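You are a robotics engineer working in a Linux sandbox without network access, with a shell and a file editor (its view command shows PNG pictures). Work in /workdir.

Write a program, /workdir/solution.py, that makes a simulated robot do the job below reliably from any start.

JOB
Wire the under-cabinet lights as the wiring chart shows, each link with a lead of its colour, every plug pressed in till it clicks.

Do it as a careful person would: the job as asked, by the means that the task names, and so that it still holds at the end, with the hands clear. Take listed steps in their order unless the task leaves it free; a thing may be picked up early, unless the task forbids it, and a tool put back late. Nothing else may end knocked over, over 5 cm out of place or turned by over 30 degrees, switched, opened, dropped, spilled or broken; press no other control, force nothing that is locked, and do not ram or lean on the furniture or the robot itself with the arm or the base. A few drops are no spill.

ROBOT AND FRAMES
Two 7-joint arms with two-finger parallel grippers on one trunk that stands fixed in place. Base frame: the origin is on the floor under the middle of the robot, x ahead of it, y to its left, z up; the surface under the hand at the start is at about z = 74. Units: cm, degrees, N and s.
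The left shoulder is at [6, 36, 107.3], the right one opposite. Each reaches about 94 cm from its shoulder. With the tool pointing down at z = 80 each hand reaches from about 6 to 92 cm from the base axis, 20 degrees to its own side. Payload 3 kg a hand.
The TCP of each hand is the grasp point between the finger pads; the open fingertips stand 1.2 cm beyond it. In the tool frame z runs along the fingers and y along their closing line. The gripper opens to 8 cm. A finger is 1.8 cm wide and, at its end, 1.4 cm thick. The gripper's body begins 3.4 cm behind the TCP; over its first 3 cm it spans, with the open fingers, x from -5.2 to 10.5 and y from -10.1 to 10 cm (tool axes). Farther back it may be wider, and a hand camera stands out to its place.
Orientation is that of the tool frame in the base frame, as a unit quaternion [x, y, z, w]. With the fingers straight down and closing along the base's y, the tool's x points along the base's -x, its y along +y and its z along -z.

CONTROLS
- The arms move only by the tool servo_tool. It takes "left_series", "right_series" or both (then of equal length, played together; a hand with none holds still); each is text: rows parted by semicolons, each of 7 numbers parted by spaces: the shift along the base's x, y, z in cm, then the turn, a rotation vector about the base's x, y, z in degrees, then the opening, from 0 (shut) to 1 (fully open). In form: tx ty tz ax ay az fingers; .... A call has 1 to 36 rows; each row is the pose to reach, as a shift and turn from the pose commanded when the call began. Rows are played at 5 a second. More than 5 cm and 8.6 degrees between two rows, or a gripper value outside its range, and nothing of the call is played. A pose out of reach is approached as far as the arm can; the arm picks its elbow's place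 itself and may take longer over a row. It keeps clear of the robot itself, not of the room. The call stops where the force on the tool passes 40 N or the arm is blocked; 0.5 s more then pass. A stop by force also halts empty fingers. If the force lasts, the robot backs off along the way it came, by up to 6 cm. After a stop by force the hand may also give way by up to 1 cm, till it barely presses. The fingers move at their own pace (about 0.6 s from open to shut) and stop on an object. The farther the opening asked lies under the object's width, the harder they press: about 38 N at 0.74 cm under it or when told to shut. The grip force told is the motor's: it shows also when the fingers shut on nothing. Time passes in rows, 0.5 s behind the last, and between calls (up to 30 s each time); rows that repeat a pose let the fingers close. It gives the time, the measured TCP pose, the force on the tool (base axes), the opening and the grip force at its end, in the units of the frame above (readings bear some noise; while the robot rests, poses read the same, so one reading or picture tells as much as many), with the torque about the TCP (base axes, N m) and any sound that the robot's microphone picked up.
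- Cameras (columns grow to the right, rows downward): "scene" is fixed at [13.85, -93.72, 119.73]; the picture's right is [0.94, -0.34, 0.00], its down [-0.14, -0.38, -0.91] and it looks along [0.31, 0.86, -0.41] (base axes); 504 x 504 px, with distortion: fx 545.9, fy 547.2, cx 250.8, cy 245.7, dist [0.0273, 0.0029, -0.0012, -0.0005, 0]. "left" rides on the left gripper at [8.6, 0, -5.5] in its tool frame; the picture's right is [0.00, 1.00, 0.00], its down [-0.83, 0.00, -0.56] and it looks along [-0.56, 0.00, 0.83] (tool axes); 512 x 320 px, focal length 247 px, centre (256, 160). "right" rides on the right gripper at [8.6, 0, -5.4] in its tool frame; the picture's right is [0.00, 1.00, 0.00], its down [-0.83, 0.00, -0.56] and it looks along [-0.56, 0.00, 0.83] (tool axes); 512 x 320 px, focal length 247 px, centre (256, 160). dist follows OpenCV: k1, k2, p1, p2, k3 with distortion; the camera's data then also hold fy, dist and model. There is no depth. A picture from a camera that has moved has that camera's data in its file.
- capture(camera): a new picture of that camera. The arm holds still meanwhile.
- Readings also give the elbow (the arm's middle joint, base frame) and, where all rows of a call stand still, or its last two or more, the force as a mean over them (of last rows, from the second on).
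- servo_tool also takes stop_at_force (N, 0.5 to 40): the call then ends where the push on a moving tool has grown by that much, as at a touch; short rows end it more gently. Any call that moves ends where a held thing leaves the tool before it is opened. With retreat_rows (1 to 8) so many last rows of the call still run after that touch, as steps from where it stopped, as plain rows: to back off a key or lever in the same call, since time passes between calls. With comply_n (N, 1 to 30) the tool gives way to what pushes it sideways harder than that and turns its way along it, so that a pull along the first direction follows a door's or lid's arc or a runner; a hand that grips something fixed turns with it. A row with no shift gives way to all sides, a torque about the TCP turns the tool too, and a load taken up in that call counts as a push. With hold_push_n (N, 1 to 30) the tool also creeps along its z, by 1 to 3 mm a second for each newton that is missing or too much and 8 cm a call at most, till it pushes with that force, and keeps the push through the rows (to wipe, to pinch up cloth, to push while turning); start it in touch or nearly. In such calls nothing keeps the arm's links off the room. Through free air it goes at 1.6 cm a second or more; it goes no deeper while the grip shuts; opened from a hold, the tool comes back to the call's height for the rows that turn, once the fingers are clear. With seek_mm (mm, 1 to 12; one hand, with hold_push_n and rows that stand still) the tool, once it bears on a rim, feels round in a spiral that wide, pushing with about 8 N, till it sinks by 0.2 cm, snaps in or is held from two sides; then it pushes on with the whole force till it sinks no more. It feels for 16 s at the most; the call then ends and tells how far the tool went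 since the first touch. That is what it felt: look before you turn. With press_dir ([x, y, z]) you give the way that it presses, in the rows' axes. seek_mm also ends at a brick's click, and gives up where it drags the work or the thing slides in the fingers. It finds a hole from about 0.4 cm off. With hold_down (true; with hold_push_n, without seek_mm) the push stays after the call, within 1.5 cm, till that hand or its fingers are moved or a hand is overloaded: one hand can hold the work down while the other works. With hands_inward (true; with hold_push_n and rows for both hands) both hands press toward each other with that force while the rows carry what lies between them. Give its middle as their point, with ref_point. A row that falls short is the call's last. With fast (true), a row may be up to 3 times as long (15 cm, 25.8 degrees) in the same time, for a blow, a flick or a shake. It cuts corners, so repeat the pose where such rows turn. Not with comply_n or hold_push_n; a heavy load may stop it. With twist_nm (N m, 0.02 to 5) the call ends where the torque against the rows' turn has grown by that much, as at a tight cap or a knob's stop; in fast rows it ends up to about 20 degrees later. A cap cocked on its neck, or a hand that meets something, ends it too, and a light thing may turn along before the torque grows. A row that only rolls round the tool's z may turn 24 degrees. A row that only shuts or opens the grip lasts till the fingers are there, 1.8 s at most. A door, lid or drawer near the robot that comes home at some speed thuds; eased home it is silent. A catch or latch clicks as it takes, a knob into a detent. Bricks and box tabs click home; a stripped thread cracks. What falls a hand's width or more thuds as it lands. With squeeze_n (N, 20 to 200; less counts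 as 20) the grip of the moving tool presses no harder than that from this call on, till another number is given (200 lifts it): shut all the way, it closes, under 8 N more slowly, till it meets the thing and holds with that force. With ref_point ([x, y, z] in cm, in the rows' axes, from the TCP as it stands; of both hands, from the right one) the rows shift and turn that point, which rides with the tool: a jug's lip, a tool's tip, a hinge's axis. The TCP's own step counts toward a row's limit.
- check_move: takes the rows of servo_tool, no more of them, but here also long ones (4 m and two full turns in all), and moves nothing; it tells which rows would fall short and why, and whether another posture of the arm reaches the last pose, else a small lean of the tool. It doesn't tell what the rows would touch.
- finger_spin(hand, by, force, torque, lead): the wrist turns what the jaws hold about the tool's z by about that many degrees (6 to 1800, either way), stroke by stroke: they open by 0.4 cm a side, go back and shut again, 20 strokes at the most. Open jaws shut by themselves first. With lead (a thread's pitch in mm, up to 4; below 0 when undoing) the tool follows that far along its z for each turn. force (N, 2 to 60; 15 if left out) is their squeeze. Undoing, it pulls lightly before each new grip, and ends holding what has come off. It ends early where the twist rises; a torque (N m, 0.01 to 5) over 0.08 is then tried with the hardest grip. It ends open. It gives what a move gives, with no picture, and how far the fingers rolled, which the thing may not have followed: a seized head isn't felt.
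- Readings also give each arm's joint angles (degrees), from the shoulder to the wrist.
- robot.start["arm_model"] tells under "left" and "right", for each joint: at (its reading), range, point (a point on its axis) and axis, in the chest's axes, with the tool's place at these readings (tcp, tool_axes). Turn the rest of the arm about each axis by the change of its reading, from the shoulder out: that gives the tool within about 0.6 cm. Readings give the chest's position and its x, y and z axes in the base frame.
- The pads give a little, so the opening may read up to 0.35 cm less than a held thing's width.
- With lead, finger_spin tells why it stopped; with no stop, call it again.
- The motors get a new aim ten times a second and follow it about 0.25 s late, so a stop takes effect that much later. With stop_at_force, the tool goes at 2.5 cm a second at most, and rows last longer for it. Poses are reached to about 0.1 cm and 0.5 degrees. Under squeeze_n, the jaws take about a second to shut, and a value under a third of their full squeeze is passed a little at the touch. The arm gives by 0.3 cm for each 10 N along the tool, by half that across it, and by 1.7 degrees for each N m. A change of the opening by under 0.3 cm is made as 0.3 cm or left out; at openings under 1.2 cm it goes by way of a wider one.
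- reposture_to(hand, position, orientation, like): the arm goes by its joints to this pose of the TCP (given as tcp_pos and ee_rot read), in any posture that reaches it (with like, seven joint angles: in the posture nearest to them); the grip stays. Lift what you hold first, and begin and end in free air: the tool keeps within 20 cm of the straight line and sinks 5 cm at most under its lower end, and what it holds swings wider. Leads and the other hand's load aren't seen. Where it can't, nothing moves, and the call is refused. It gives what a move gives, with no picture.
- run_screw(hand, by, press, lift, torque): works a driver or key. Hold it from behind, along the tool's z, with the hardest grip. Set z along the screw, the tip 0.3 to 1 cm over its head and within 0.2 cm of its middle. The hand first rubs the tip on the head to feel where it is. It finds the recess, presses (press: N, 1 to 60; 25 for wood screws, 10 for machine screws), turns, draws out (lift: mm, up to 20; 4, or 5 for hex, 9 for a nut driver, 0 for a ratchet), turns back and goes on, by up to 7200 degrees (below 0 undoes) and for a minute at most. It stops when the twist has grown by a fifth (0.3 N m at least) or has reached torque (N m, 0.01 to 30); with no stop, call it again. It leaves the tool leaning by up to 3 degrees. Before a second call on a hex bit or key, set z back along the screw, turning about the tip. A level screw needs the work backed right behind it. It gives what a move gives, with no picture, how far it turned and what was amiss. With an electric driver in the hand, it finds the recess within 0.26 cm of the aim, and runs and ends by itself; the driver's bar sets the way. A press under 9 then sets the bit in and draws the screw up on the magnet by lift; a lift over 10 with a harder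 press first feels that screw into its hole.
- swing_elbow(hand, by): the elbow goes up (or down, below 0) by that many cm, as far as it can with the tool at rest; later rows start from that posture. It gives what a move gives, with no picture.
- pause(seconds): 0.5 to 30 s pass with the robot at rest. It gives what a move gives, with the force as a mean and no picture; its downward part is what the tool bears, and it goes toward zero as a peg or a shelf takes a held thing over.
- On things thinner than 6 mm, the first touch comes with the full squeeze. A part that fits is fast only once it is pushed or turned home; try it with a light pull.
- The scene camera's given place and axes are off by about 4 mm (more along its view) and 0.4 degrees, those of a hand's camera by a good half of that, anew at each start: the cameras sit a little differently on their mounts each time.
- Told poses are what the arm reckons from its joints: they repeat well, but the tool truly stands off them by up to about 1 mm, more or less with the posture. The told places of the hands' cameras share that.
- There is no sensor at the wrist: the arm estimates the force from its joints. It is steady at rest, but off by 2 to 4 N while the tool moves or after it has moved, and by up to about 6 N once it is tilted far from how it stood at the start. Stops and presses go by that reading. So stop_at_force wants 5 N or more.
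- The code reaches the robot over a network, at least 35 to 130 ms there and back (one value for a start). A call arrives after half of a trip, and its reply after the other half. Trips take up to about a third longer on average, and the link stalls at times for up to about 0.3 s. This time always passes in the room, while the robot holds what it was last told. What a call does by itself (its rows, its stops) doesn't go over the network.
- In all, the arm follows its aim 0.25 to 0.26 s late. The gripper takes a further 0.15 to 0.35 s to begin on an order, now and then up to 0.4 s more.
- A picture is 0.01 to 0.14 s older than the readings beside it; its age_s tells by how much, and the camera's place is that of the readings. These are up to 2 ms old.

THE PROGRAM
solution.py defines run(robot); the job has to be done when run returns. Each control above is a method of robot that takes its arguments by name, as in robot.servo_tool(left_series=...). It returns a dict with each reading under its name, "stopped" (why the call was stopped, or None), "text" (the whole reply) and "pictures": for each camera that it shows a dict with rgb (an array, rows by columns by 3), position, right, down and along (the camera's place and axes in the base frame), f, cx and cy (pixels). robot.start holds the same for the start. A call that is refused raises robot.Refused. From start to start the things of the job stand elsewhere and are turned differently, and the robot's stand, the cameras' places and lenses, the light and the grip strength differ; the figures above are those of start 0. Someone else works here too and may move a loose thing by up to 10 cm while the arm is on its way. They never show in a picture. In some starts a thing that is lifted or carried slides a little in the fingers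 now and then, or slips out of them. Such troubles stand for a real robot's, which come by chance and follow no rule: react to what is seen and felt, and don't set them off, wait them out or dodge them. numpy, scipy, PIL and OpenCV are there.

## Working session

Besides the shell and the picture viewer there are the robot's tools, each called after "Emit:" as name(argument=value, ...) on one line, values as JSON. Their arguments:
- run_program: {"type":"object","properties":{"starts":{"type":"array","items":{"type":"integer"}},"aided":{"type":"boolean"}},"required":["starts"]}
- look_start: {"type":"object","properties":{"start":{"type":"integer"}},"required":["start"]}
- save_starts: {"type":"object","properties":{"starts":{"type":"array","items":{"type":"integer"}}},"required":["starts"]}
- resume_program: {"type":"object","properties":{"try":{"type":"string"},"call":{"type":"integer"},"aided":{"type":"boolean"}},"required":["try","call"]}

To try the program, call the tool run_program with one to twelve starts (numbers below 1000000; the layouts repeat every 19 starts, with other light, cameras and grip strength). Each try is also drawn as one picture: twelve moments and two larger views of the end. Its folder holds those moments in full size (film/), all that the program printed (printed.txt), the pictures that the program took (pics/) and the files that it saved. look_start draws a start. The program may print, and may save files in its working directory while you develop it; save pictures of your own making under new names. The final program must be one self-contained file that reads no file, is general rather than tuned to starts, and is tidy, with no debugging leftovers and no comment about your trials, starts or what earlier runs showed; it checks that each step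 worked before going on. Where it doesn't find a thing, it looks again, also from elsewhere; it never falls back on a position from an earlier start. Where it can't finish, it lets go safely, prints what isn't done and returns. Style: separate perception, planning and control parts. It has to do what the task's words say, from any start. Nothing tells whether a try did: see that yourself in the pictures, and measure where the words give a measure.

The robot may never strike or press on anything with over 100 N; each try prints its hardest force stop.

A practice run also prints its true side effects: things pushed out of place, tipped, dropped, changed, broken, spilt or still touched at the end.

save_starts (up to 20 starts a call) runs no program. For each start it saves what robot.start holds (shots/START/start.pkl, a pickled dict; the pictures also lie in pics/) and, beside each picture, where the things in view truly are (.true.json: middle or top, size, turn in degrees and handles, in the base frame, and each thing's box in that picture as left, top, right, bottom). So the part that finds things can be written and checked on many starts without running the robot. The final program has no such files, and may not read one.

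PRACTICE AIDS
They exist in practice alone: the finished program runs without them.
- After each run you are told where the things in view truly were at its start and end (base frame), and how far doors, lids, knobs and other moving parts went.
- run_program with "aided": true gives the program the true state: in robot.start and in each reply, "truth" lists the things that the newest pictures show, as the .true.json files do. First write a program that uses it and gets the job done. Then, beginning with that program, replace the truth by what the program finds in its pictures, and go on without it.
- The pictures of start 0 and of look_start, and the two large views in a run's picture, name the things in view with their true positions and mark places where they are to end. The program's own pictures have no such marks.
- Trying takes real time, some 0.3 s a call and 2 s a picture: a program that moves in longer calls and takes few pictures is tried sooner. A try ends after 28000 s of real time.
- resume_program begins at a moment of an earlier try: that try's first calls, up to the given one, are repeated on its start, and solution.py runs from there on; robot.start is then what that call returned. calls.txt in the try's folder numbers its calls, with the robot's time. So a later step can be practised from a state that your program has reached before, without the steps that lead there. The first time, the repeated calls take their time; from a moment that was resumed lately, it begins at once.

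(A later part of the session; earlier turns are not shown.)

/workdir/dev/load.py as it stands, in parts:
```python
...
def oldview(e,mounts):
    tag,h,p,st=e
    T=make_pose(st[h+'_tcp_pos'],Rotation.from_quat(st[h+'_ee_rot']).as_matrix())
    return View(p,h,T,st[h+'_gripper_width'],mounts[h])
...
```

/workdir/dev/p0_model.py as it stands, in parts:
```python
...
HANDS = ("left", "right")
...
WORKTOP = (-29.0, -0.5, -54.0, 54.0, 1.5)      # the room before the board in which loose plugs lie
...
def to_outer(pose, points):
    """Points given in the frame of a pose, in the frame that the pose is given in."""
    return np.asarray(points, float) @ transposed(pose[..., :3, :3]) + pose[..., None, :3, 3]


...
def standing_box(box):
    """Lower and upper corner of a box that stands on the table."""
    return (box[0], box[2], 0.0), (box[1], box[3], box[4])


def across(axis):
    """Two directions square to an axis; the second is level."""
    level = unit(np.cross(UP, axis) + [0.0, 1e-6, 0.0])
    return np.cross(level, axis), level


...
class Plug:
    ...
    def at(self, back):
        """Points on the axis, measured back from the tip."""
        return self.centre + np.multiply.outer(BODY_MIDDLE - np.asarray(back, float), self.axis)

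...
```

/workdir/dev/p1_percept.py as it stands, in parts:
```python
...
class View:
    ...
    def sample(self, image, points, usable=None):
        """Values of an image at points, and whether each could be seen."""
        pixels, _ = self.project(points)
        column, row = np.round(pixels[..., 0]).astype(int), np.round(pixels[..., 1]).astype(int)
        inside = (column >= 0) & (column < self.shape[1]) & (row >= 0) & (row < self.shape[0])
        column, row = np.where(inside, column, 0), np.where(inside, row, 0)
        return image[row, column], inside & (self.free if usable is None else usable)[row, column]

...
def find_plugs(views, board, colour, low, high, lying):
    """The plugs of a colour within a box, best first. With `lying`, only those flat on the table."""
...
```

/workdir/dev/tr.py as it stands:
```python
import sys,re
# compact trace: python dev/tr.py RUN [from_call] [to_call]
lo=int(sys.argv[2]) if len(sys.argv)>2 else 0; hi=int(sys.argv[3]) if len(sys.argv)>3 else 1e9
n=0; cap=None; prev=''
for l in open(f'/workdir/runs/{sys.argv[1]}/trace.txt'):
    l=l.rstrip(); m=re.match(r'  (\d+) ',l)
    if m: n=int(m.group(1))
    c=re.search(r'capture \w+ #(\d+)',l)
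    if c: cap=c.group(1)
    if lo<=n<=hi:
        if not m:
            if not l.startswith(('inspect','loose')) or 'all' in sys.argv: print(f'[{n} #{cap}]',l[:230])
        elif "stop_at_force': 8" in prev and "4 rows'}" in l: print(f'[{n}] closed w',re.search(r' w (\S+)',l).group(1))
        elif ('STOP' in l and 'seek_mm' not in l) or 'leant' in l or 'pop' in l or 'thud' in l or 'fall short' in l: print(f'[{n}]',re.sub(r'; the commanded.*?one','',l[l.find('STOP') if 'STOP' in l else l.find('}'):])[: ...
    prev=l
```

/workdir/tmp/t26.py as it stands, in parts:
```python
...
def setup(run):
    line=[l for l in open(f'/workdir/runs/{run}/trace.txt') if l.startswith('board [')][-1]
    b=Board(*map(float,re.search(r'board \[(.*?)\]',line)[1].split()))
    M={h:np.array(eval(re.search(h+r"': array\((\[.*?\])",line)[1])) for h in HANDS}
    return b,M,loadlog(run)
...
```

```bash
cd /workdir && python dev/tr.py 021_start76 | tail -90 | cut -c1-220
```

```text
[315 #67] ===== ('blue', 'corner IN', 'range OUT') 1
[329 #71] free [([-6.7, -19.6, 0.5], [-0.62, 0.77, -0.15], -7, 0.69)]
[329 #71] truth white barrel plug [53.8, -24.2, 79.2] yaw 180.0 tilt 2 | err [-10.39  -4.45  -4.65] mine az 129 tilt 81
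[329 #71] RESEAT [-0.94  0.34  0.  ]
[332 #71] transfer right 1.82 slant 42 offset 0.93 droll 0 grasp z [ 0.23  0.63 -0.74] end z [ 0.12  0.66 -0.74] 14 goal y [-0.98  0.17  0.  ]
[336] closed w 1.25
[337] } t=748/1191 [53.47, -38.99, 81.93] w 1.25 F [0.1, 0.2, -1.9] q [-33, 21, 20, 138, 66, 39, -144]  heard: pop
[340 #72] seek 0.0 [-0.07 -0.1  -2.79] turned 1.5 w 1.25 True True
[360 #78] ===== ('blue', 'corner IN', 'range OUT') 2
[371 #82] free [([-8.4, -21.2, 0.6], [-0.76, 0.64, -0.11], -2, 0.71)]
[371 #82] truth white barrel plug [53.8, -24.2, 79.2] yaw 180.0 tilt 2 | err [-12.08  -6.02  -4.55] mine az 140 tilt 83
[371 #82] RESEAT [-0.98  0.17  0.  ]
[374 #82] transfer right 2.06 slant 34 offset 0.93 droll 0 grasp z [ 0.24  0.51 -0.83] end z [ 0.28  0.48 -0.83] 7 goal y [-0.87  0.5   0.  ]
[378] closed w 1.25
[379] } t=827/1305 [53.5, -39.03, 81.93] w 1.25 F [1.0, 0.5, -0.8] q [94, -52, -118, 143, -40, 16, -61]  heard: pop
[382 #83] seek 0.0 [-0.02 -0.13 -2.82] turned 3.0 w 1.25 True True
[402 #89] ===== ('blue', 'corner IN', 'range OUT') 3
[413 #93] free []
[424 #97] free []
[424 #97] RESEAT [-0.87  0.5   0.  ]
[427 #97] transfer right 1.84 slant 50 offset 0.93 droll 0 grasp z [ 0.38  0.66 -0.64] end z [ 0.38  0.66 -0.64] 40 goal y [-0.87  0.5   0.  ]
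[431] closed w 1.25
[432] } t=915/1412 [53.41, -38.93, 81.99] w 1.22 F [1.2, 0.2, -1.8] q [88, -60, -117, 147, -14, 8, -87]  heard: pop
[435 #98] seek 0.0 [-0.02 -0.02 -2.6 ] turned 1.9 w 1.22 True True
[455 #104] ===== ('blue', 'corner IN', 'range OUT') 4
[466 #108] free [([-5.3, -18.2, 0.8], [-0.35, 0.93, -0.08], -37, 0.63)]
[477 #112] free []
[477 #112] RESEAT [-0.87  0.5   0.  ]
[480 #112] transfer right 2.22 slant 42 offset 0.93 droll 0 grasp z [ 0.33  0.58 -0.74] end z [ 0.23  0.63 -0.74] 40 goal y [-0.94  0.34  0.  ]
[484] closed w 1.25
[485] } t=1012/1527 [53.47, -38.91, 81.89] w 1.25 F [0.6, 0.2, -1.7] q [-28, 19, 17, 140, 80, 35, -146]  heard: pop
[488 #113] seek 0.0 [ 0.05 -0.14 -2.46] turned 1.6 w 1.25 True False
[492] STOP stopped in row 15 (right hand): the force on the tool changed by as much as was asked; the commanded pose now lies on the row's line, as far along as the tool got he
[492 #113] regrip 0.15 [ 0.19  0.1  -2.45] [0.04, 0.04, 0.01] True
[512 #119] ===== ('blue', 'corner IN', 'range OUT') 5
[523 #123] free [([-6.4, -19.1, 0.8], [-0.48, 0.87, -0.04], -35, 0.63)]
[534 #127] free []
[534 #127] RESEAT [-0.94  0.34  0.  ]
[537 #127] transfer right 2.45 slant 42 offset 0.93 droll 0 grasp z [ 0.23  0.63 -0.74] end z [ 0.33  0.58 -0.74] 38 goal y [-0.87  0.5   0.  ]
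[541] closed w 1.25
[542] } t=1125/1666 [53.59, -39.01, 81.97] w 1.25 F [-0.3, -0.5, -3.1] q [92, -55, -117, 143, -20, 18, -84]  heard: pop
[545 #128] seek 0.0 [ 0.   -0.02 -2.79] turned 1.8 w 1.25 True True
[565 #134] ===== ('blue', 'corner IN', 'range OUT') 6
[576 #138] free []
[587 #142] free []
[587 #142] RESEAT [-0.87  0.5   0.  ]
[590 #142] transfer right 2.47 slant 50 offset 0.93 droll 0 grasp z [ 0.38  0.66 -0.64] end z [ 0.38  0.66 -0.64] 39 goal y [-0.87  0.5   0.  ]
[594] closed w 1.25
[595] } t=1213/1759 [53.46, -38.95, 81.91] w 1.25 F [0.3, 0.6, -2.8] q [93, -52, -114, 146, 22, 9, -114]  heard: pop
[598 #143] seek 0.0 [ 0.07 -0.03 -2.77] turned 1.5 w 1.25 True True
[618 #149] ===== ('blue', 'corner IN', 'range OUT') 7
[629 #153] free [([-5.3, -18.3, 0.8], [-0.37, 0.93, -0.06], -39, 0.6)]
[640 #157] free []
[640 #157] RESEAT [-0.87  0.5   0.  ]
[643 #157] transfer right 2.2 slant 42 offset 0.93 droll 0 grasp z [ 0.17  0.65 -0.74] end z [-0.    0.67 -0.74] 39 goal y [-1.  0.  0.]
[647] closed w 1.25
[648] } t=1298/1852 [53.67, -39.08, 81.95] w 1.25 F [0.3, -0.2, -1.5] q [-19, 21, 5, 136, 64, 45, -145]  heard: pop
[651 #158] seek 0.0 [ 0.08 -0.14 -2.89] turned 2.1 w 1.25 True True
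[671 #164] ===== ('blue', 'corner IN', 'range OUT') 8
[682 #168] free [([-8.5, -21.1, 0.7], [-0.69, 0.72, -0.06], -26, 0.65)]
[693 #172] free [([-8.4, -21.1, 0.7], [-0.7, 0.71, -0.07], 23, 0.63)]
[693 #172] RESEAT [-1.  0.  0.]
[696 #172] transfer right 2.24 slant 42 offset 0.93 droll 0 grasp z [ 0.    0.67 -0.74] end z [ 0.23  0.63 -0.74] 38 goal y [-0.94  0.34  0.  ]
[700] closed w 1.25
[701] } t=1384/1941 [53.89, -39.06, 81.91] w 1.25 F [-0.1, 0.7, -2.6] q [-46, 27, 31, 132, 39, 45, -139]  heard: pop
[704 #173] seek 0.0 [ 0.09  0.02 -2.92] turned 1.4 w 1.25 True True
[724 #179] ===== ('blue', 'corner IN', 'range OUT') 9
[735 #183] free [([-8.3, -19.7, 0.8], [-0.63, 0.78, -0.04], -32, 0.63)]
[746 #187] free []
[746 #187] RESEAT [-0.94  0.34  0.  ]
[749 #187] transfer right 2.78 slant 42 offset 0.55 droll 30 grasp z [-0.12  0.66 -0.74] end z [-0.23  0.63 -0.74] 38 goal y [-0.98  0.17  0.  ]
[753] closed w 1.68
[754] } t=1469/2026 [53.98, -38.64, 81.91] w 1.68 F [-1.4, 0.7, -3.1] q [17, 30, -33, 124, 59, 70, -157]  heard: pop
[757 #188] seek 0.0 [ 0.02  0.05 -2.75] turned 1.1 w 1.68 True True
[777 #194] ===== ('blue', 'corner IN', 'range OUT') 10
[788 #198] free [([-8.1, -20.5, 0.7], [-0.66, 0.75, -0.05], -38, 0.64)]
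[799 #202] free []
[799 #202] RESEAT [-0.98  0.17  0.  ]
[802 #202] transfer right 2.45 slant 34 offset 0.93 droll 0 grasp z [-0.05  0.56 -0.83] end z [ 0.28  0.48 -0.83] 38 goal y [-0.87  0.5   0.  ]
[806] closed w 1.25
[807] } t=1568/2120 [54.02, -39.08, 81.85] w 1.25 F [-0.6, 0.3, -2.2] q [95, -60, -113, 132, -36, 44, -88]  heard: pop
[810 #203] seek 0.0 [-0.02 -0.05 -2.87] turned 2.1 w 1.25 True True
[830 #209] ===== ('blue', 'corner IN', 'range OUT') 11
[841 #213] free []
[852 #217] free []
[852 #217] RESEAT [-0.87  0.5   0.  ]
[855 #217] transfer right 2.25 slant 42 offset 0.93 droll 0 grasp z [ 0.33  0.58 -0.74] end z [-0.12  0.66 -0.74] 39 goal y [-0.98 -0.17  0.  ]
[859] closed w 1.25
[860] } t=1659/2211 [53.46, -38.94, 81.95] w 1.25 F [1.1, 0.1, -2.0] q [-11, 18, 0, 140, 82, 40, -145]  heard: pop
[863 #218] seek 0.0 [ 0.03 -0.06 -2.84] turned 1.6 w 1.25 True True
```

```bash
cd /workdir && python dev/tr.py 021_start76 250 330 | cut -c1-220; cat dev/vv.py; python dev/vv.py 021_start76 "68 69 70 71 90 91 92 93" 2 1.0
```

```text
[250 #50] transfer left 2.35 slant 46 offset 0.93 droll 180 grasp z [ 0.68  0.16 -0.72] end z [ 0.36 -0.62 -0.69] 18 goal y [-0.87 -0.5   0.  ]
[252 #51] hover [ 0.32  0.16 -0.  ] [ 0.01 -0.08  0.  ] 0.89 0.89 1.0
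[252 #51] truth white barrel plug [53.8, -24.2, 79.2] yaw 180.0 tilt 2 | err [-6.04 -8.08 -4.54] mine az 8 tilt 90
[255] closed w 1.25
[259 #52] seek 0.0 [ 0.07 -0.02 -2.76] turned 1.4 w 1.25 True True
[262 #52] ===== ('blue', 'corner IN', 'range OUT') 0
[273 #56] free [([-3.8, -34.0, 1.4], [-0.57, 0.48, -0.66], -16, 0.63)]
[284 #60] free [([-3.7, -34.0, 1.4], [-0.56, 0.46, -0.69], -10, 0.67)]
[284 #60] RESEAT [-0.87 -0.5   0.  ]
[287 #60] transfer right 1.38 slant 42 offset 0.93 droll 0 grasp z [-0.33  0.58 -0.74] end z [ 0.23  0.63 -0.74] 47 goal y [-0.94  0.34  0.  ]
[291] closed w 1.25
[292] } t=666/1077 [54.37, -38.96, 81.99] w 1.25 F [-0.7, 0.3, -2.6] q [-20, 30, 7, 118, 28, 66, -153]  heard: pop
[295 #61] seek 0.0 [ 0.03 -0.03 -2.75] turned 2.4 w 1.25 True True
[315 #67] ===== ('blue', 'corner IN', 'range OUT') 1
[329 #71] free [([-6.7, -19.6, 0.5], [-0.62, 0.77, -0.15], -7, 0.69)]
[329 #71] truth white barrel plug [53.8, -24.2, 79.2] yaw 180.0 tilt 2 | err [-10.39  -4.45  -4.65] mine az 129 tilt 81
[329 #71] RESEAT [-0.94  0.34  0.  ]
exec(open('/workdir/dev/load.py').read())
L=loadlog(sys.argv[1]); idx=[i for i in eval(sys.argv[2]) if i<len(L)]; sc=float(sys.argv[4]) if len(sys.argv)>4 else 1
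ims=[]
for i in idx:
    im=L[i][2]['rgb'][:,:,::-1]
    im=np.ascontiguousarray(im if L[i][1]=='scene' else im[::-1,::-1]); im=cv2.resize(im,None,fx=sc,fy=sc,interpolation=cv2.INTER_AREA if sc<1 else cv2.INTER_CUBIC)
    cv2.putText(im,f'#{i} {L[i][1][0]} c{L[i][0]}',(4,im.shape[0]-6),0,0.5,(0,255,255),1); ims.append(im)
cv2.imwrite('/workdir/tmp/v.png',mont(ims,int(sys.argv[3]) if len(sys.argv)>3 else 4)); print(len(L))Traceback (most recent call last):
  File "/workdir/dev/vv.py", line 2, in <module>
    L=loadlog(sys.argv[1]); idx=[i for i in eval(sys.argv[2]) if i<len(L)]; sc=float(sys.argv[4]) if len(sys.argv)>4 else 1
                                            ~~~~^^^^^^^^^^^^^
  File "<string>", line 1
    68 69 70 71 90 91 92 93
       ^^
SyntaxError: invalid syntax
```

View /workdir/tmp/v.png

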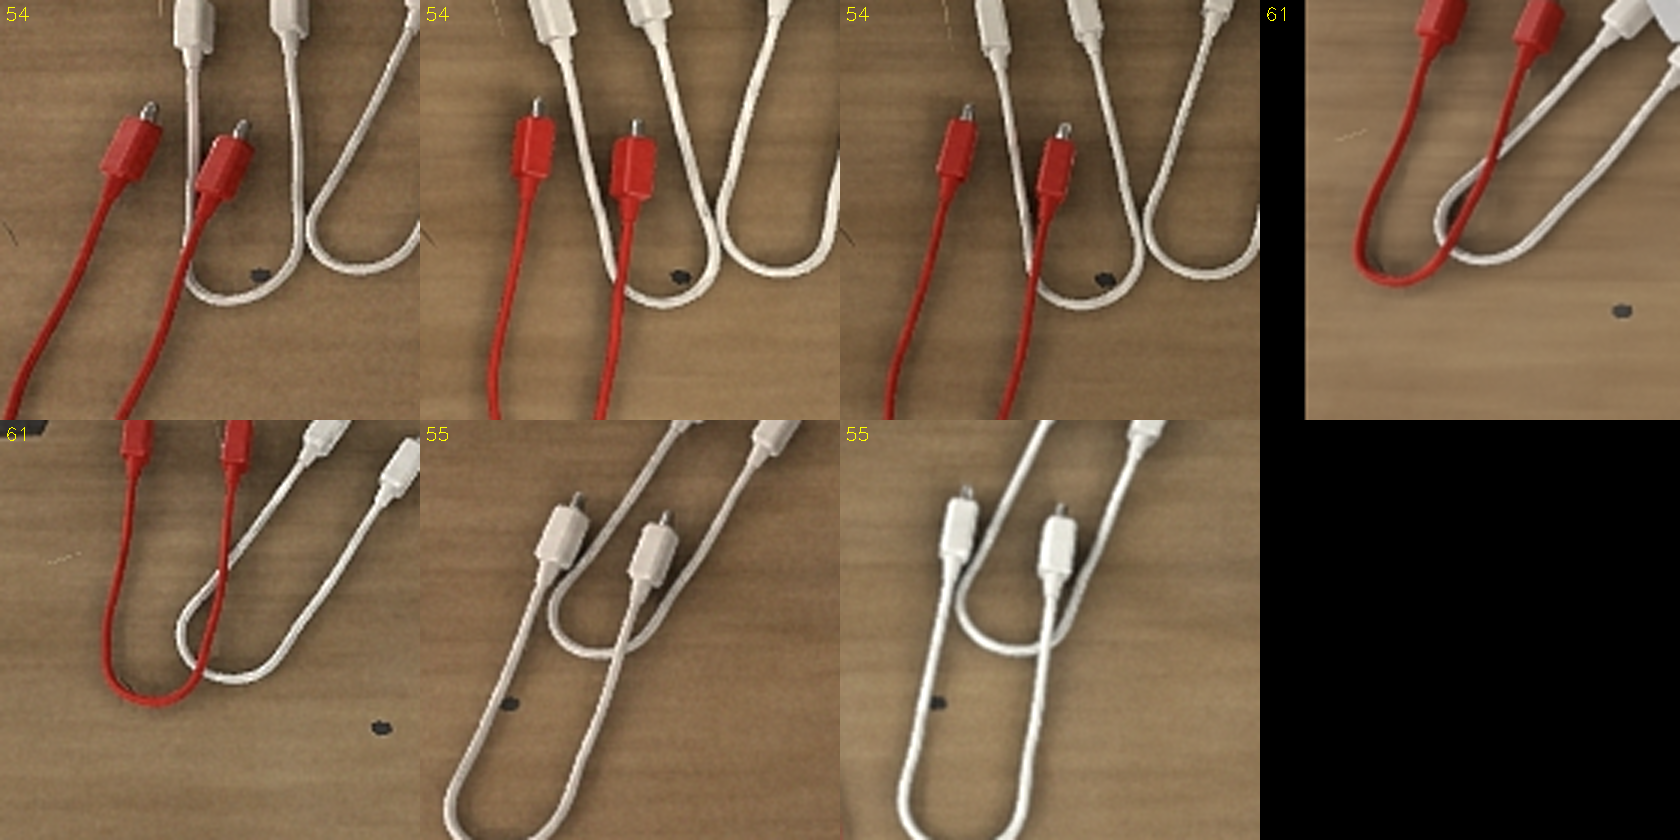

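```bash
cd /workdir && python dev/vv.py 021_start76 "[53,54,55,56,68,69,70,71,90]" 3 1.0
```

```text
225
```

View /workdir/tmp/v.png

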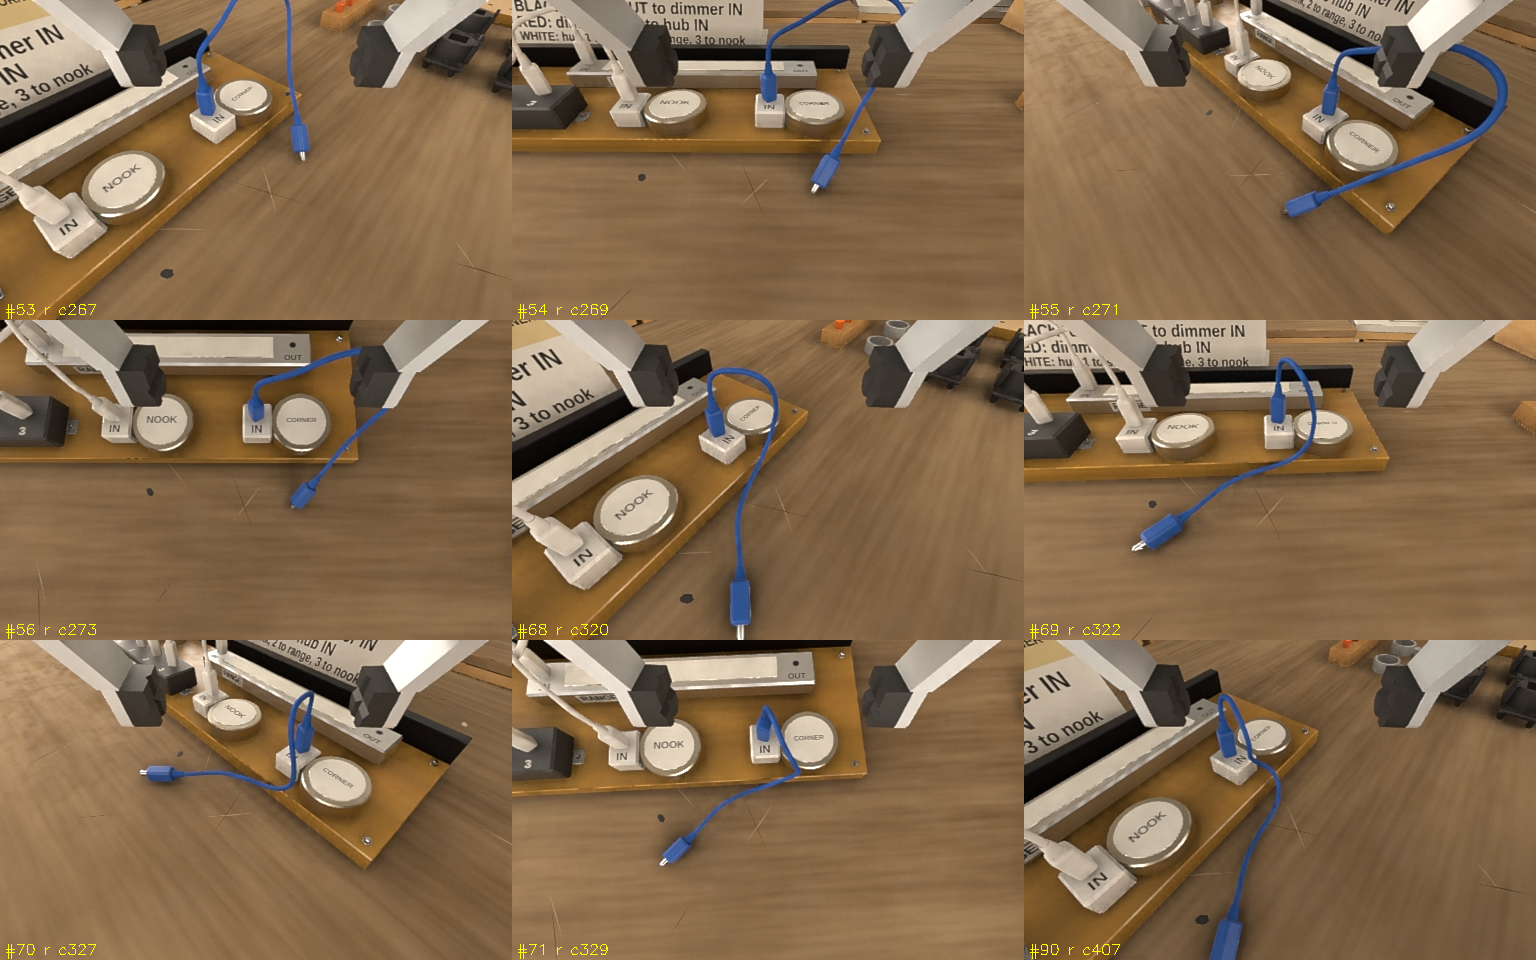

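```bash
cd /workdir && cat dev/load.py; cat tmp/t26.py | head -40; grep -h "^loose" runs/021_*/trace.txt | awk 'NR%9==1' | cut -c1-420 | head -14
```

```text
import sys,glob,pickle,json,numpy as np,cv2,time
np.set_printoptions(precision=2,suppress=True,linewidth=200)
for f in sorted(glob.glob('/workdir/dev/p[0-9]_*.py')): exec(compile(open(f).read(),f,'exec'))
def oldview(e,mounts):
    tag,h,p,st=e
    T=make_pose(st[h+'_tcp_pos'],Rotation.from_quat(st[h+'_ee_rot']).as_matrix())
    return View(p,h,T,st[h+'_gripper_width'],mounts[h])
def mont(ims, cols):
    h=max(i.shape[0] for i in ims); w=max(i.shape[1] for i in ims)
    M=np.zeros(((len(ims)+cols-1)//cols*h,cols*w,3),np.uint8)
    for k,i in enumerate(ims): M[(k//cols)*h:(k//cols)*h+i.shape[0],(k%cols)*w:(k%cols)*w+i.shape[1]]=i
    return M
def draw(v,plugs=(),board=None,txt='',sc=1,base=None):
    im=np.ascontiguousarray((v.rgb if base is None else base)[:,:,::-1]).copy()
    if sc!=1: im=cv2.resize(im,None,fx=sc,fy=sc,interpolation=cv2.INTER_CUBIC)
    P=lambda X: tuple(int(round(c)) for c in (v.project(X)[0]+.5)*sc-.5)
    if board is not None:
        for n in SOCKETS: cv2.circle(im,P(board.socket(n)),1,(0,255,0),-1)
    for p in plugs:
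        cv2.line(im,P(p.at(0)),P(p.at(4.8)),(0,200,0),1); cv2.circle(im,P(p.at(0)),2,(255,0,255),-1)
        cv2.circle(im,P(p.at(1)),1,(0,255,255),-1);cv2.circle(im,P(p.at(3.6)),1,(0,255,255),-1)
    im=np.ascontiguousarray(im[::-1,::-1]); cv2.putText(im,txt,(5,im.shape[0]-8),0,0.5,(0,255,255),1); return im
def loadlog(run):
    L=pickle.load(open(f'/workdir/runs/{run}/log.pkl','rb'))
    for e in L:
        if isinstance(e[2]['rgb'],bytes): e[2]['rgb']=cv2.imdecode(np.frombuffer(e[2]['rgb'],'u1'),1)
    return L
exec(open('/workdir/dev/load.py').read())
def setup(run):
    line=[l for l in open(f'/workdir/runs/{run}/trace.txt') if l.startswith('board [')][-1]
    b=Board(*map(float,re.search(r'board \[(.*?)\]',line)[1].split()))
    M={h:np.array(eval(re.search(h+r"': array\((\[.*?\])",line)[1])) for h in HANDS}
    return b,M,loadlog(run)
if __name__=='__main__' and len(sys.argv)>1:
  ims=[]
  for arg in sys.argv[1:]:
    run,last,colour=arg.split(':'); last=int(last)
    b,M,L=setup(run); V=[oldview(e,M) for e in L[last-3:last+1]]
    cap=0
    for l in open(f'runs/{run}/trace.txt'):
        c=re.search(r'capture \w+ #(\d+)',l)
        if c: cap=int(c[1])
        if l.startswith('free') and cap==last: F=eval(l[5:]); break
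    P=[Plug(colour,b.point(f[0]),unit(f[1]),f[2]) for f in F if f[3]>.75][:2]
    t=time.time(); C=[trace_cord(V,b,p) for p in P]; print(arg,time.time()-t,[c[::4,2]-74 for c in C])
    for v in V:
        im=np.ascontiguousarray(v.rgb[:,:,::-1]).copy()
        for c,col in zip(C,((0,0,255),(255,0,0))):
            for k,q in enumerate(v.project(c)[0]): cv2.circle(im,tuple(np.round(q).astype(int)),2 if k==12 else 1,col,-1)
        ims.append(cv2.resize(np.ascontiguousarray(im[::-1,::-1]),None,fx=.85,fy=.85,interpolation=cv2.INTER_AREA))
  cv2.imwrite('tmp/v.png',mont(ims,4))
loose [('red', [38.1, 3.4], 0.99), ('red', [38.6, 7.8], 0.99), ('white', [39.6, -4.8], 0.93), ('white', [37.4, -8.6], 0.92), ('white', [42.0, -47.1], 0.9), ('white', [42.8, -42.6], 0.87), ('white', [43.6, -21.1], 0.87), ('black', [37.5, 25.4], 0.86), ('white', [44.0, -16.5], 0.84), ('black', [40.1, 21.8], 0.83), ('blue', [46.4, -28.1], 0.78), ('blue', [47.5, -32.4], 0.77)]
loose [('blue', [46.9, -26.5], 0.78), ('blue', [41.6, -30.2], 0.69)]
loose [('blue', [46.9, -26.5], 0.78)]
loose [('blue', [46.9, -26.5], 0.78)]
loose [('white', [52.1, -27.3], 0.99), ('red', [53.0, 18.2], 0.99), ('red', [53.9, 22.6], 0.99), ('white', [52.3, -22.9], 0.98), ('black', [47.6, 29.6], 0.96), ('black', [48.9, 33.9], 0.93), ('blue', [59.1, -22.1], 0.91), ('blue', [56.6, -18.4], 0.91)]
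loose [('white', [61.5, 7.6], 0.99), ('white', [59.2, 3.7], 0.99), ('blue', [58.7, -28.6], 0.93), ('blue', [59.3, -24.1], 0.88), ('black', [59.9, 31.1], 0.85), ('red', [61.8, 14.5], 0.76), ('black', [60.3, 35.6], 0.75)]
loose [('blue', [52.0, -21.2], 0.96), ('blue', [52.0, -25.7], 0.91)]
loose [('red', [39.6, 22.6], 0.99), ('red', [40.4, 18.3], 0.98), ('white', [39.1, 9.7], 0.98), ('white', [37.5, 13.9], 0.97), ('white', [46.3, -30.0], 0.97), ('white', [42.0, -0.9], 0.95), ('white', [42.6, 3.5], 0.95), ('white', [43.3, -26.6], 0.94), ('black', [40.2, 33.1], 0.94), ('black', [40.3, 37.5], 0.9), ('blue', [40.4, -12.1], 0.83), ('blue', [41.7, -16.4], 0.83)]
loose [('red', [38.2, 20.9], 0.99), ('white', [35.3, -28.6], 0.98), ('white', [32.8, -24.9], 0.98), ('red', [39.3, 25.1], 0.97), ('black', [43.8, 44.2], 0.79), ('black', [42.2, 40.0], 0.79), ('blue', [42.7, -15.0], 0.78), ('blue', [42.7, -19.4], 0.77), ('white', [47.4, 2.7], 0.77)]
loose [('white', [61.7, -6.9], 0.99), ('white', [61.2, -11.4], 0.99), ('red', [51.4, 17.3], 0.99), ('red', [52.0, 21.7], 0.98), ('blue', [52.0, -15.7], 0.97), ('black', [48.5, 32.4], 0.95), ('black', [50.1, 28.8], 0.95), ('blue', [52.9, -11.2], 0.93), ('white', [62.1, -1.8], 0.78)]
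loose [('red', [33.9, 6.4], 0.99), ('red', [34.1, 1.9], 0.99), ('white', [47.1, -41.8], 0.99), ('white', [46.5, -37.5], 0.99), ('blue', [45.7, -27.9], 0.95), ('blue', [43.2, -31.6], 0.95), ('black', [47.0, 22.6], 0.79), ('black', [46.5, 27.1], 0.78)]
loose [('white', [50.8, -21.2], 0.99), ('white', [48.1, -24.7], 0.99), ('white', [53.4, 11.4], 0.99), ('red', [48.7, 28.9], 0.98), ('blue', [56.0, -11.8], 0.98), ('red', [49.2, 24.4], 0.98), ('blue', [54.4, -16.0], 0.96), ('black', [45.7, 37.3], 0.93), ('white', [54.1, 15.4], 0.91), ('black', [45.9, 41.8], 0.88)]
loose [('red', [46.5, 11.6], 0.99), ('red', [45.7, 7.3], 0.99), ('white', [54.1, 6.1], 0.98), ('blue', [43.5, -23.6], 0.95), ('blue', [44.1, -19.2], 0.95), ('white', [53.0, 10.4], 0.94), ('black', [47.9, 22.7], 0.94), ('black', [47.4, 27.1], 0.94), ('white', [58.9, -5.1], 0.77), ('white', [42.9, 3.5], 0.69)]
loose [('red', [46.8, 23.6], 0.99), ('blue', [45.3, -11.2], 0.97), ('red', [45.3, 28.0], 0.97), ('blue', [47.9, -14.9], 0.96), ('black', [50.6, 37.5], 0.92), ('black', [49.8, 33.0], 0.91), ('white', [57.5, 3.4], 0.71)]
```

```bash
cd /workdir && cat > tmp/t40.py <<'E'
exec(open('/workdir/tmp/t26.py').read().split("if __name__")[0])
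runs=sorted(d.split('/')[-1] for d in glob.glob('runs/0[12][1-9]_*') if d.split('/')[-1][:3] in('015','021','011','010'))
out={}
for run in runs:
    try: b,M,L=setup(run)
    except Exception as e: continue
    V=[oldview(e,M) for e in L[:11] if e[1]!='scene']
    low,high=to_outer(b.pose,standing_box(WORKTOP))
    line=''
    for col in ('blue','red','black','white'):
        P=[p for p in find_plugs(V,b,col,low,high,True) if p.score>.68][:2 if col!='white' else 6]
        for h in HANDS:
            S=[];W=[]
            for v in V:
                if v.hand!=h: continue
                for p in P:
                    val,seen=v.sample(v.features,p.at(np.arange(1.6,3.2,.2))[:,None]+np.multiply.outer([-.2,0,.2],across(p.axis)[1]))
                    if seen.all(): S.append(val.reshape(-1,3)); W.append(np.tile(v.wood,(27,1))[:len(S[-1])])
            if S: out[run,col,h]=(np.concatenate(S),np.concatenate(W))
    for h in HANDS:
        if (run,'blue',h) in out:
            S,W=out[run,'blue',h]; grey=-(S[:,1:]*W[:,1:]).sum(1)/(W[:,1:]**2).sum(1)
            print(run,h[0],'wood',W.mean(0),'blue f',np.median(S,0),'grey',np.percentile(grey,[10,50,90]))
pickle.dump(out,open('tmp/colours.pkl','wb'))
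E
time python tmp/t40.py
```

```text
011_start30 l wood [4.77 0.19 0.31] blue f [-0.17 -0.74 -0.84] grey [2.97 3.02 3.23]
011_start30 r wood [4.84 0.12 0.22] blue f [-0.16 -0.71 -0.83] grey [3.98 4.34 4.51]
011_start32 l wood [4.96 0.19 0.27] blue f [-0.23 -0.76 -0.84] grey [3.17 3.39 3.48]
011_start32 r wood [4.76 0.19 0.29] blue f [-0.19 -0.68 -0.82] grey [2.86 3.09 3.26]
011_start33 l wood [4.64 0.15 0.27] blue f [-0.21 -0.74 -0.84] grey [3.37 3.55 3.68]
011_start33 r wood [4.54 0.21 0.31] blue f [-0.2  -0.68 -0.82] grey [2.6  2.81 3.06]
011_start35 l wood [4.69 0.2  0.29] blue f [-0.15 -0.69 -0.83] grey [2.85 3.08 3.33]
011_start35 r wood [4.63 0.17 0.27] blue f [-0.17 -0.64 -0.82] grey [2.8  3.18 3.47]
011_start36 l wood [4.68 0.19 0.27] blue f [-0.19 -0.75 -0.84] grey [3.35 3.43 3.57]
011_start36 r wood [4.67 0.2  0.29] blue f [-0.15 -0.69 -0.83] grey [2.89 3.02 3.17]
011_start37 l wood [4.68 0.2  0.26] blue f [-0.18 -0.69 -0.83] grey [3.03 3.3  3.55]
011_start37 r wood [4.61 0.2  0.28] blue f [-0.22 -0.69 -0.82] grey [2.91 3.11 3.25]
015_start50 l wood [4.6  0.15 0.25] blue f [-0.08 -0.66 -0.81] grey [3.27 3.54 3.79]
015_start50 r wood [4.66 0.17 0.26] blue f [-0.12 -0.66 -0.81] grey [3.25 3.35 3.58]
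015_start51 l wood [4.7  0.17 0.31] blue f [-0.24 -0.74 -0.84] grey [2.97 3.14 3.18]
015_start51 r wood [4.67 0.13 0.24] blue f [-0.2  -0.66 -0.82] grey [3.43 3.74 3.91]
015_start52 l wood [4.69 0.2  0.29] blue f [-0.3  -0.74 -0.84] grey [3.07 3.17 3.22]
015_start52 r wood [4.59 0.18 0.27] blue f [-0.21 -0.68 -0.82] grey [3.07 3.31 3.49]
015_start53 l wood [4.77 0.18 0.27] blue f [-0.16 -0.7  -0.82] grey [3.03 3.28 3.47]
015_start53 r wood [4.68 0.18 0.28] blue f [-0.2  -0.67 -0.82] grey [2.98 3.13 3.27]
015_start54 l wood [4.61 0.21 0.32] blue f [-0.17 -0.7  -0.83] grey [2.54 2.79 2.98]
015_start54 r wood [4.61 0.22 0.31] blue f [-0.2  -0.7  -0.83] grey [2.61 2.86 3.01]
015_start55 l wood [4.83 0.17 0.27] blue f [-0.23 -0.75 -0.84] grey [3.36 3.46 3.65]
015_start55 r wood [4.69 0.22 0.31] blue f [-0.16 -0.69 -0.82] grey [2.64 2.81 2.97]
015_start56 l wood [4.69 0.21 0.32] blue f [-0.16 -0.7  -0.83] grey [2.53 2.78 2.94]
015_start56 r wood [4.6  0.21 0.3 ] blue f [-0.16 -0.68 -0.83] grey [2.78 2.91 3.05]
015_start57 l wood [4.68 0.23 0.29] blue f [-0.16 -0.67 -0.82] grey [2.71 2.86 3.06]
015_start57 r wood [4.54 0.16 0.27] blue f [-0.15 -0.68 -0.83] grey [3.2 3.3 3.5]
015_start58 l wood [4.76 0.2  0.28] blue f [-0.14 -0.67 -0.82] grey [2.88 3.05 3.26]
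015_start58 r wood [4.76 0.17 0.29] blue f [-0.19 -0.66 -0.81] grey [2.82 3.06 3.32]
015_start59 l wood [4.81 0.25 0.3 ] blue f [-0.18 -0.7  -0.83] grey [2.54 2.78 2.9 ]
015_start59 r wood [4.69 0.19 0.27] blue f [-0.18 -0.7  -0.83] grey [2.91 3.29 3.38]
015_start60 l wood [4.68 0.11 0.25] blue f [-0.17 -0.72 -0.83] grey [3.75 3.83 3.97]
015_start60 r wood [4.65 0.15 0.27] blue f [-0.15 -0.65 -0.81] grey [3.18 3.3  3.47]
015_start61 l wood [4.71 0.18 0.28] blue f [-0.12 -0.7  -0.83] grey [2.89 3.2  3.35]
015_start61 r wood [4.64 0.2  0.28] blue f [-0.19 -0.68 -0.82] grey [2.93 3.09 3.23]
021_start76 l wood [4.68 0.22 0.31] blue f [-0.1  -0.68 -0.82] grey [2.59 2.76 2.96]
021_start76 r wood [4.7  0.23 0.33] blue f [-0.15 -0.67 -0.82] grey [2.5  2.63 2.74]
021_start79 l wood [4.62 0.13 0.25] blue f [-0.14 -0.71 -0.83] grey [3.65 3.75 3.94]
021_start79 r wood [4.63 0.19 0.29] blue f [-0.14 -0.66 -0.81] grey [2.85 2.96 3.09]
021_start80 l wood [4.7  0.17 0.27] blue f [-0.13 -0.7  -0.83] grey [3.02 3.39 3.54]
021_start80 r wood [4.69 0.18 0.27] blue f [-0.18 -0.69 -0.83] grey [3.18 3.29 3.44]
021_start81 l wood [4.86 0.19 0.3 ] blue f [-0.12 -0.63 -0.8 ] grey [2.73 2.89 3.13]
021_start81 r wood [4.61 0.19 0.29] blue f [-0.16 -0.68 -0.83] grey [2.95 3.06 3.19]
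021_start83 l wood [4.82 0.25 0.31] blue f [-0.2  -0.7  -0.83] grey [2.68 2.75 2.86]
021_start83 r wood [4.59 0.22 0.3 ] blue f [-0.22 -0.7  -0.83] grey [2.77 2.91 2.98]
021_start84 l wood [4.75 0.19 0.31] blue f [-0.14 -0.68 -0.81] grey [2.73 2.89 3.12]
021_start84 r wood [4.7  0.24 0.3 ] blue f [-0.12 -0.64 -0.81] grey [2.58 2.67 2.93]
021_start85 l wood [4.72 0.22 0.33] blue f [-0.15 -0.68 -0.82] grey [2.53 2.68 2.84]
021_start85 r wood [4.59 0.22 0.31] blue f [-0.15 -0.67 -0.82] grey [2.67 2.77 2.93]
021_start86 l wood [4.74 0.16 0.27] blue f [-0.23 -0.69 -0.82] grey [3.16 3.33 3.5 ]
021_start86 r wood [4.69 0.17 0.28] blue f [-0.25 -0.66 -0.81] grey [1.58 3.23 3.42]
021_start90 l wood [4.78 0.19 0.3 ] blue f [-0.23 -0.71 -0.84] grey [2.96 3.06 3.13]
021_start90 r wood [4.52 0.16 0.27] blue f [-0.22 -0.71 -0.83] grey [3.31 3.45 3.66]
021_start91 l wood [4.78 0.19 0.28] blue f [-0.21 -0.69 -0.82] grey [2.94 3.14 3.27]
021_start91 r wood [4.67 0.12 0.25] blue f [-0.2  -0.68 -0.82] grey [3.61 3.78 3.87]
021_start92 l wood [4.68 0.17 0.26] blue f [-0.15 -0.7  -0.82] grey [3.13 3.44 3.64]
021_start92 r wood [4.52 0.17 0.28] blue f [-0.17 -0.68 -0.82] grey [3.05 3.23 3.39]
021_start93 l wood [5.07 0.19 0.27] blue f [-0.17 -0.74 -0.83] grey [3.21 3.31 3.51]
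021_start93 r wood [4.6  0.18 0.27] blue f [-0.16 -0.69 -0.82] grey [3.11 3.31 3.5 ]
real	1m17.016s
user	1m13.564s
sys	0m1.902s
```

```bash
cd /workdir && cat > tmp/t41.py <<'E'
import pickle,numpy as np
np.set_printoptions(precision=2,suppress=True,linewidth=200)
o=pickle.load(open('tmp/colours.pkl','rb'))
W0=np.array([.19,.28])
for col in ('white','black','red','blue'):
    A=[]
    for (run,c,h),(S,W) in o.items():
        if c!=col: continue
        g1=-(S[:,1:]*W[:,1:]).sum(1)/(W[:,1:]**2).sum(1); g2=-S[:,1:]@W0/(W0@W0)
        A.append(np.r_[np.median(S,0),np.median(g1),np.median(g2),np.percentile(g2,15),np.percentile(S[:,0],[15,85]),W.mean(0)])
    A=np.array(A); print(col,'light red yellow g_old g_fixed g15 l15 l85 wood');print(np.percentile(A,[0,5,50,95,100],axis=0))
E
python tmp/t41.py
```

```text
white light red yellow g_old g_fixed g15 l15 l85 wood
[[ 0.54 -0.19 -0.27  0.7   0.82  0.76  0.51  0.64  4.48  0.11  0.22]
 [ 0.63 -0.17 -0.24  0.73  0.83  0.8   0.55  0.7   4.55  0.13  0.25]
 [ 0.67 -0.16 -0.23  0.83  0.84  0.82  0.61  0.75  4.68  0.19  0.28]
 [ 0.71 -0.16 -0.23  1.    0.87  0.84  0.64  0.8   4.83  0.23  0.32]
 [ 0.72 -0.16 -0.23  1.11  0.98  0.98  0.67  0.82  5.02  0.25  0.34]]
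black light red yellow g_old g_fixed g15 l15 l85 wood
[[-0.99 -0.18 -0.27  0.76  0.78  0.58 -1.26 -0.64  4.54  0.11  0.24]
 [-0.91 -0.18 -0.27  0.78  0.85  0.72 -1.11 -0.58  4.56  0.15  0.25]
 [-0.64 -0.17 -0.26  0.91  0.92  0.88 -0.82 -0.36  4.71  0.19  0.28]
 [-0.35 -0.15 -0.24  1.09  0.95  0.91 -0.66 -0.16  4.85  0.23  0.32]
 [-0.16 -0.15 -0.22  1.13  0.96  0.93 -0.2  -0.1   5.04  0.25  0.34]]
red light red yellow g_old g_fixed g15 l15 l85 wood
[[-0.71  0.73 -0.2  -1.59 -1.55 -1.98 -0.9  -0.39  4.51  0.11  0.21]
 [-0.61  0.8  -0.19 -1.38 -1.47 -1.85 -0.87 -0.34  4.56  0.13  0.25]
 [-0.34  0.93 -0.14 -1.12 -1.2  -1.39 -0.44 -0.23  4.7   0.19  0.28]
 [-0.21  1.04 -0.1  -0.77 -0.88 -1.16 -0.37 -0.04  4.86  0.23  0.32]
 [-0.17  1.05 -0.08 -0.67 -0.74 -1.07 -0.28  0.06  5.06  0.25  0.34]]
blue light red yellow g_old g_fixed g15 l15 l85 wood
[[-0.3  -0.76 -0.84  2.63  3.02  2.43 -0.35 -0.18  4.52  0.11  0.22]
 [-0.23 -0.74 -0.84  2.75  3.06  2.88 -0.32 -0.15  4.54  0.13  0.25]
 [-0.17 -0.69 -0.82  3.14  3.16  3.   -0.25 -0.08  4.68  0.19  0.28]
 [-0.12 -0.65 -0.81  3.75  3.29  3.19 -0.2   0.02  4.84  0.23  0.32]
 [-0.08 -0.63 -0.8   4.34  3.32  3.23 -0.19  0.11  5.07  0.25  0.33]]
```

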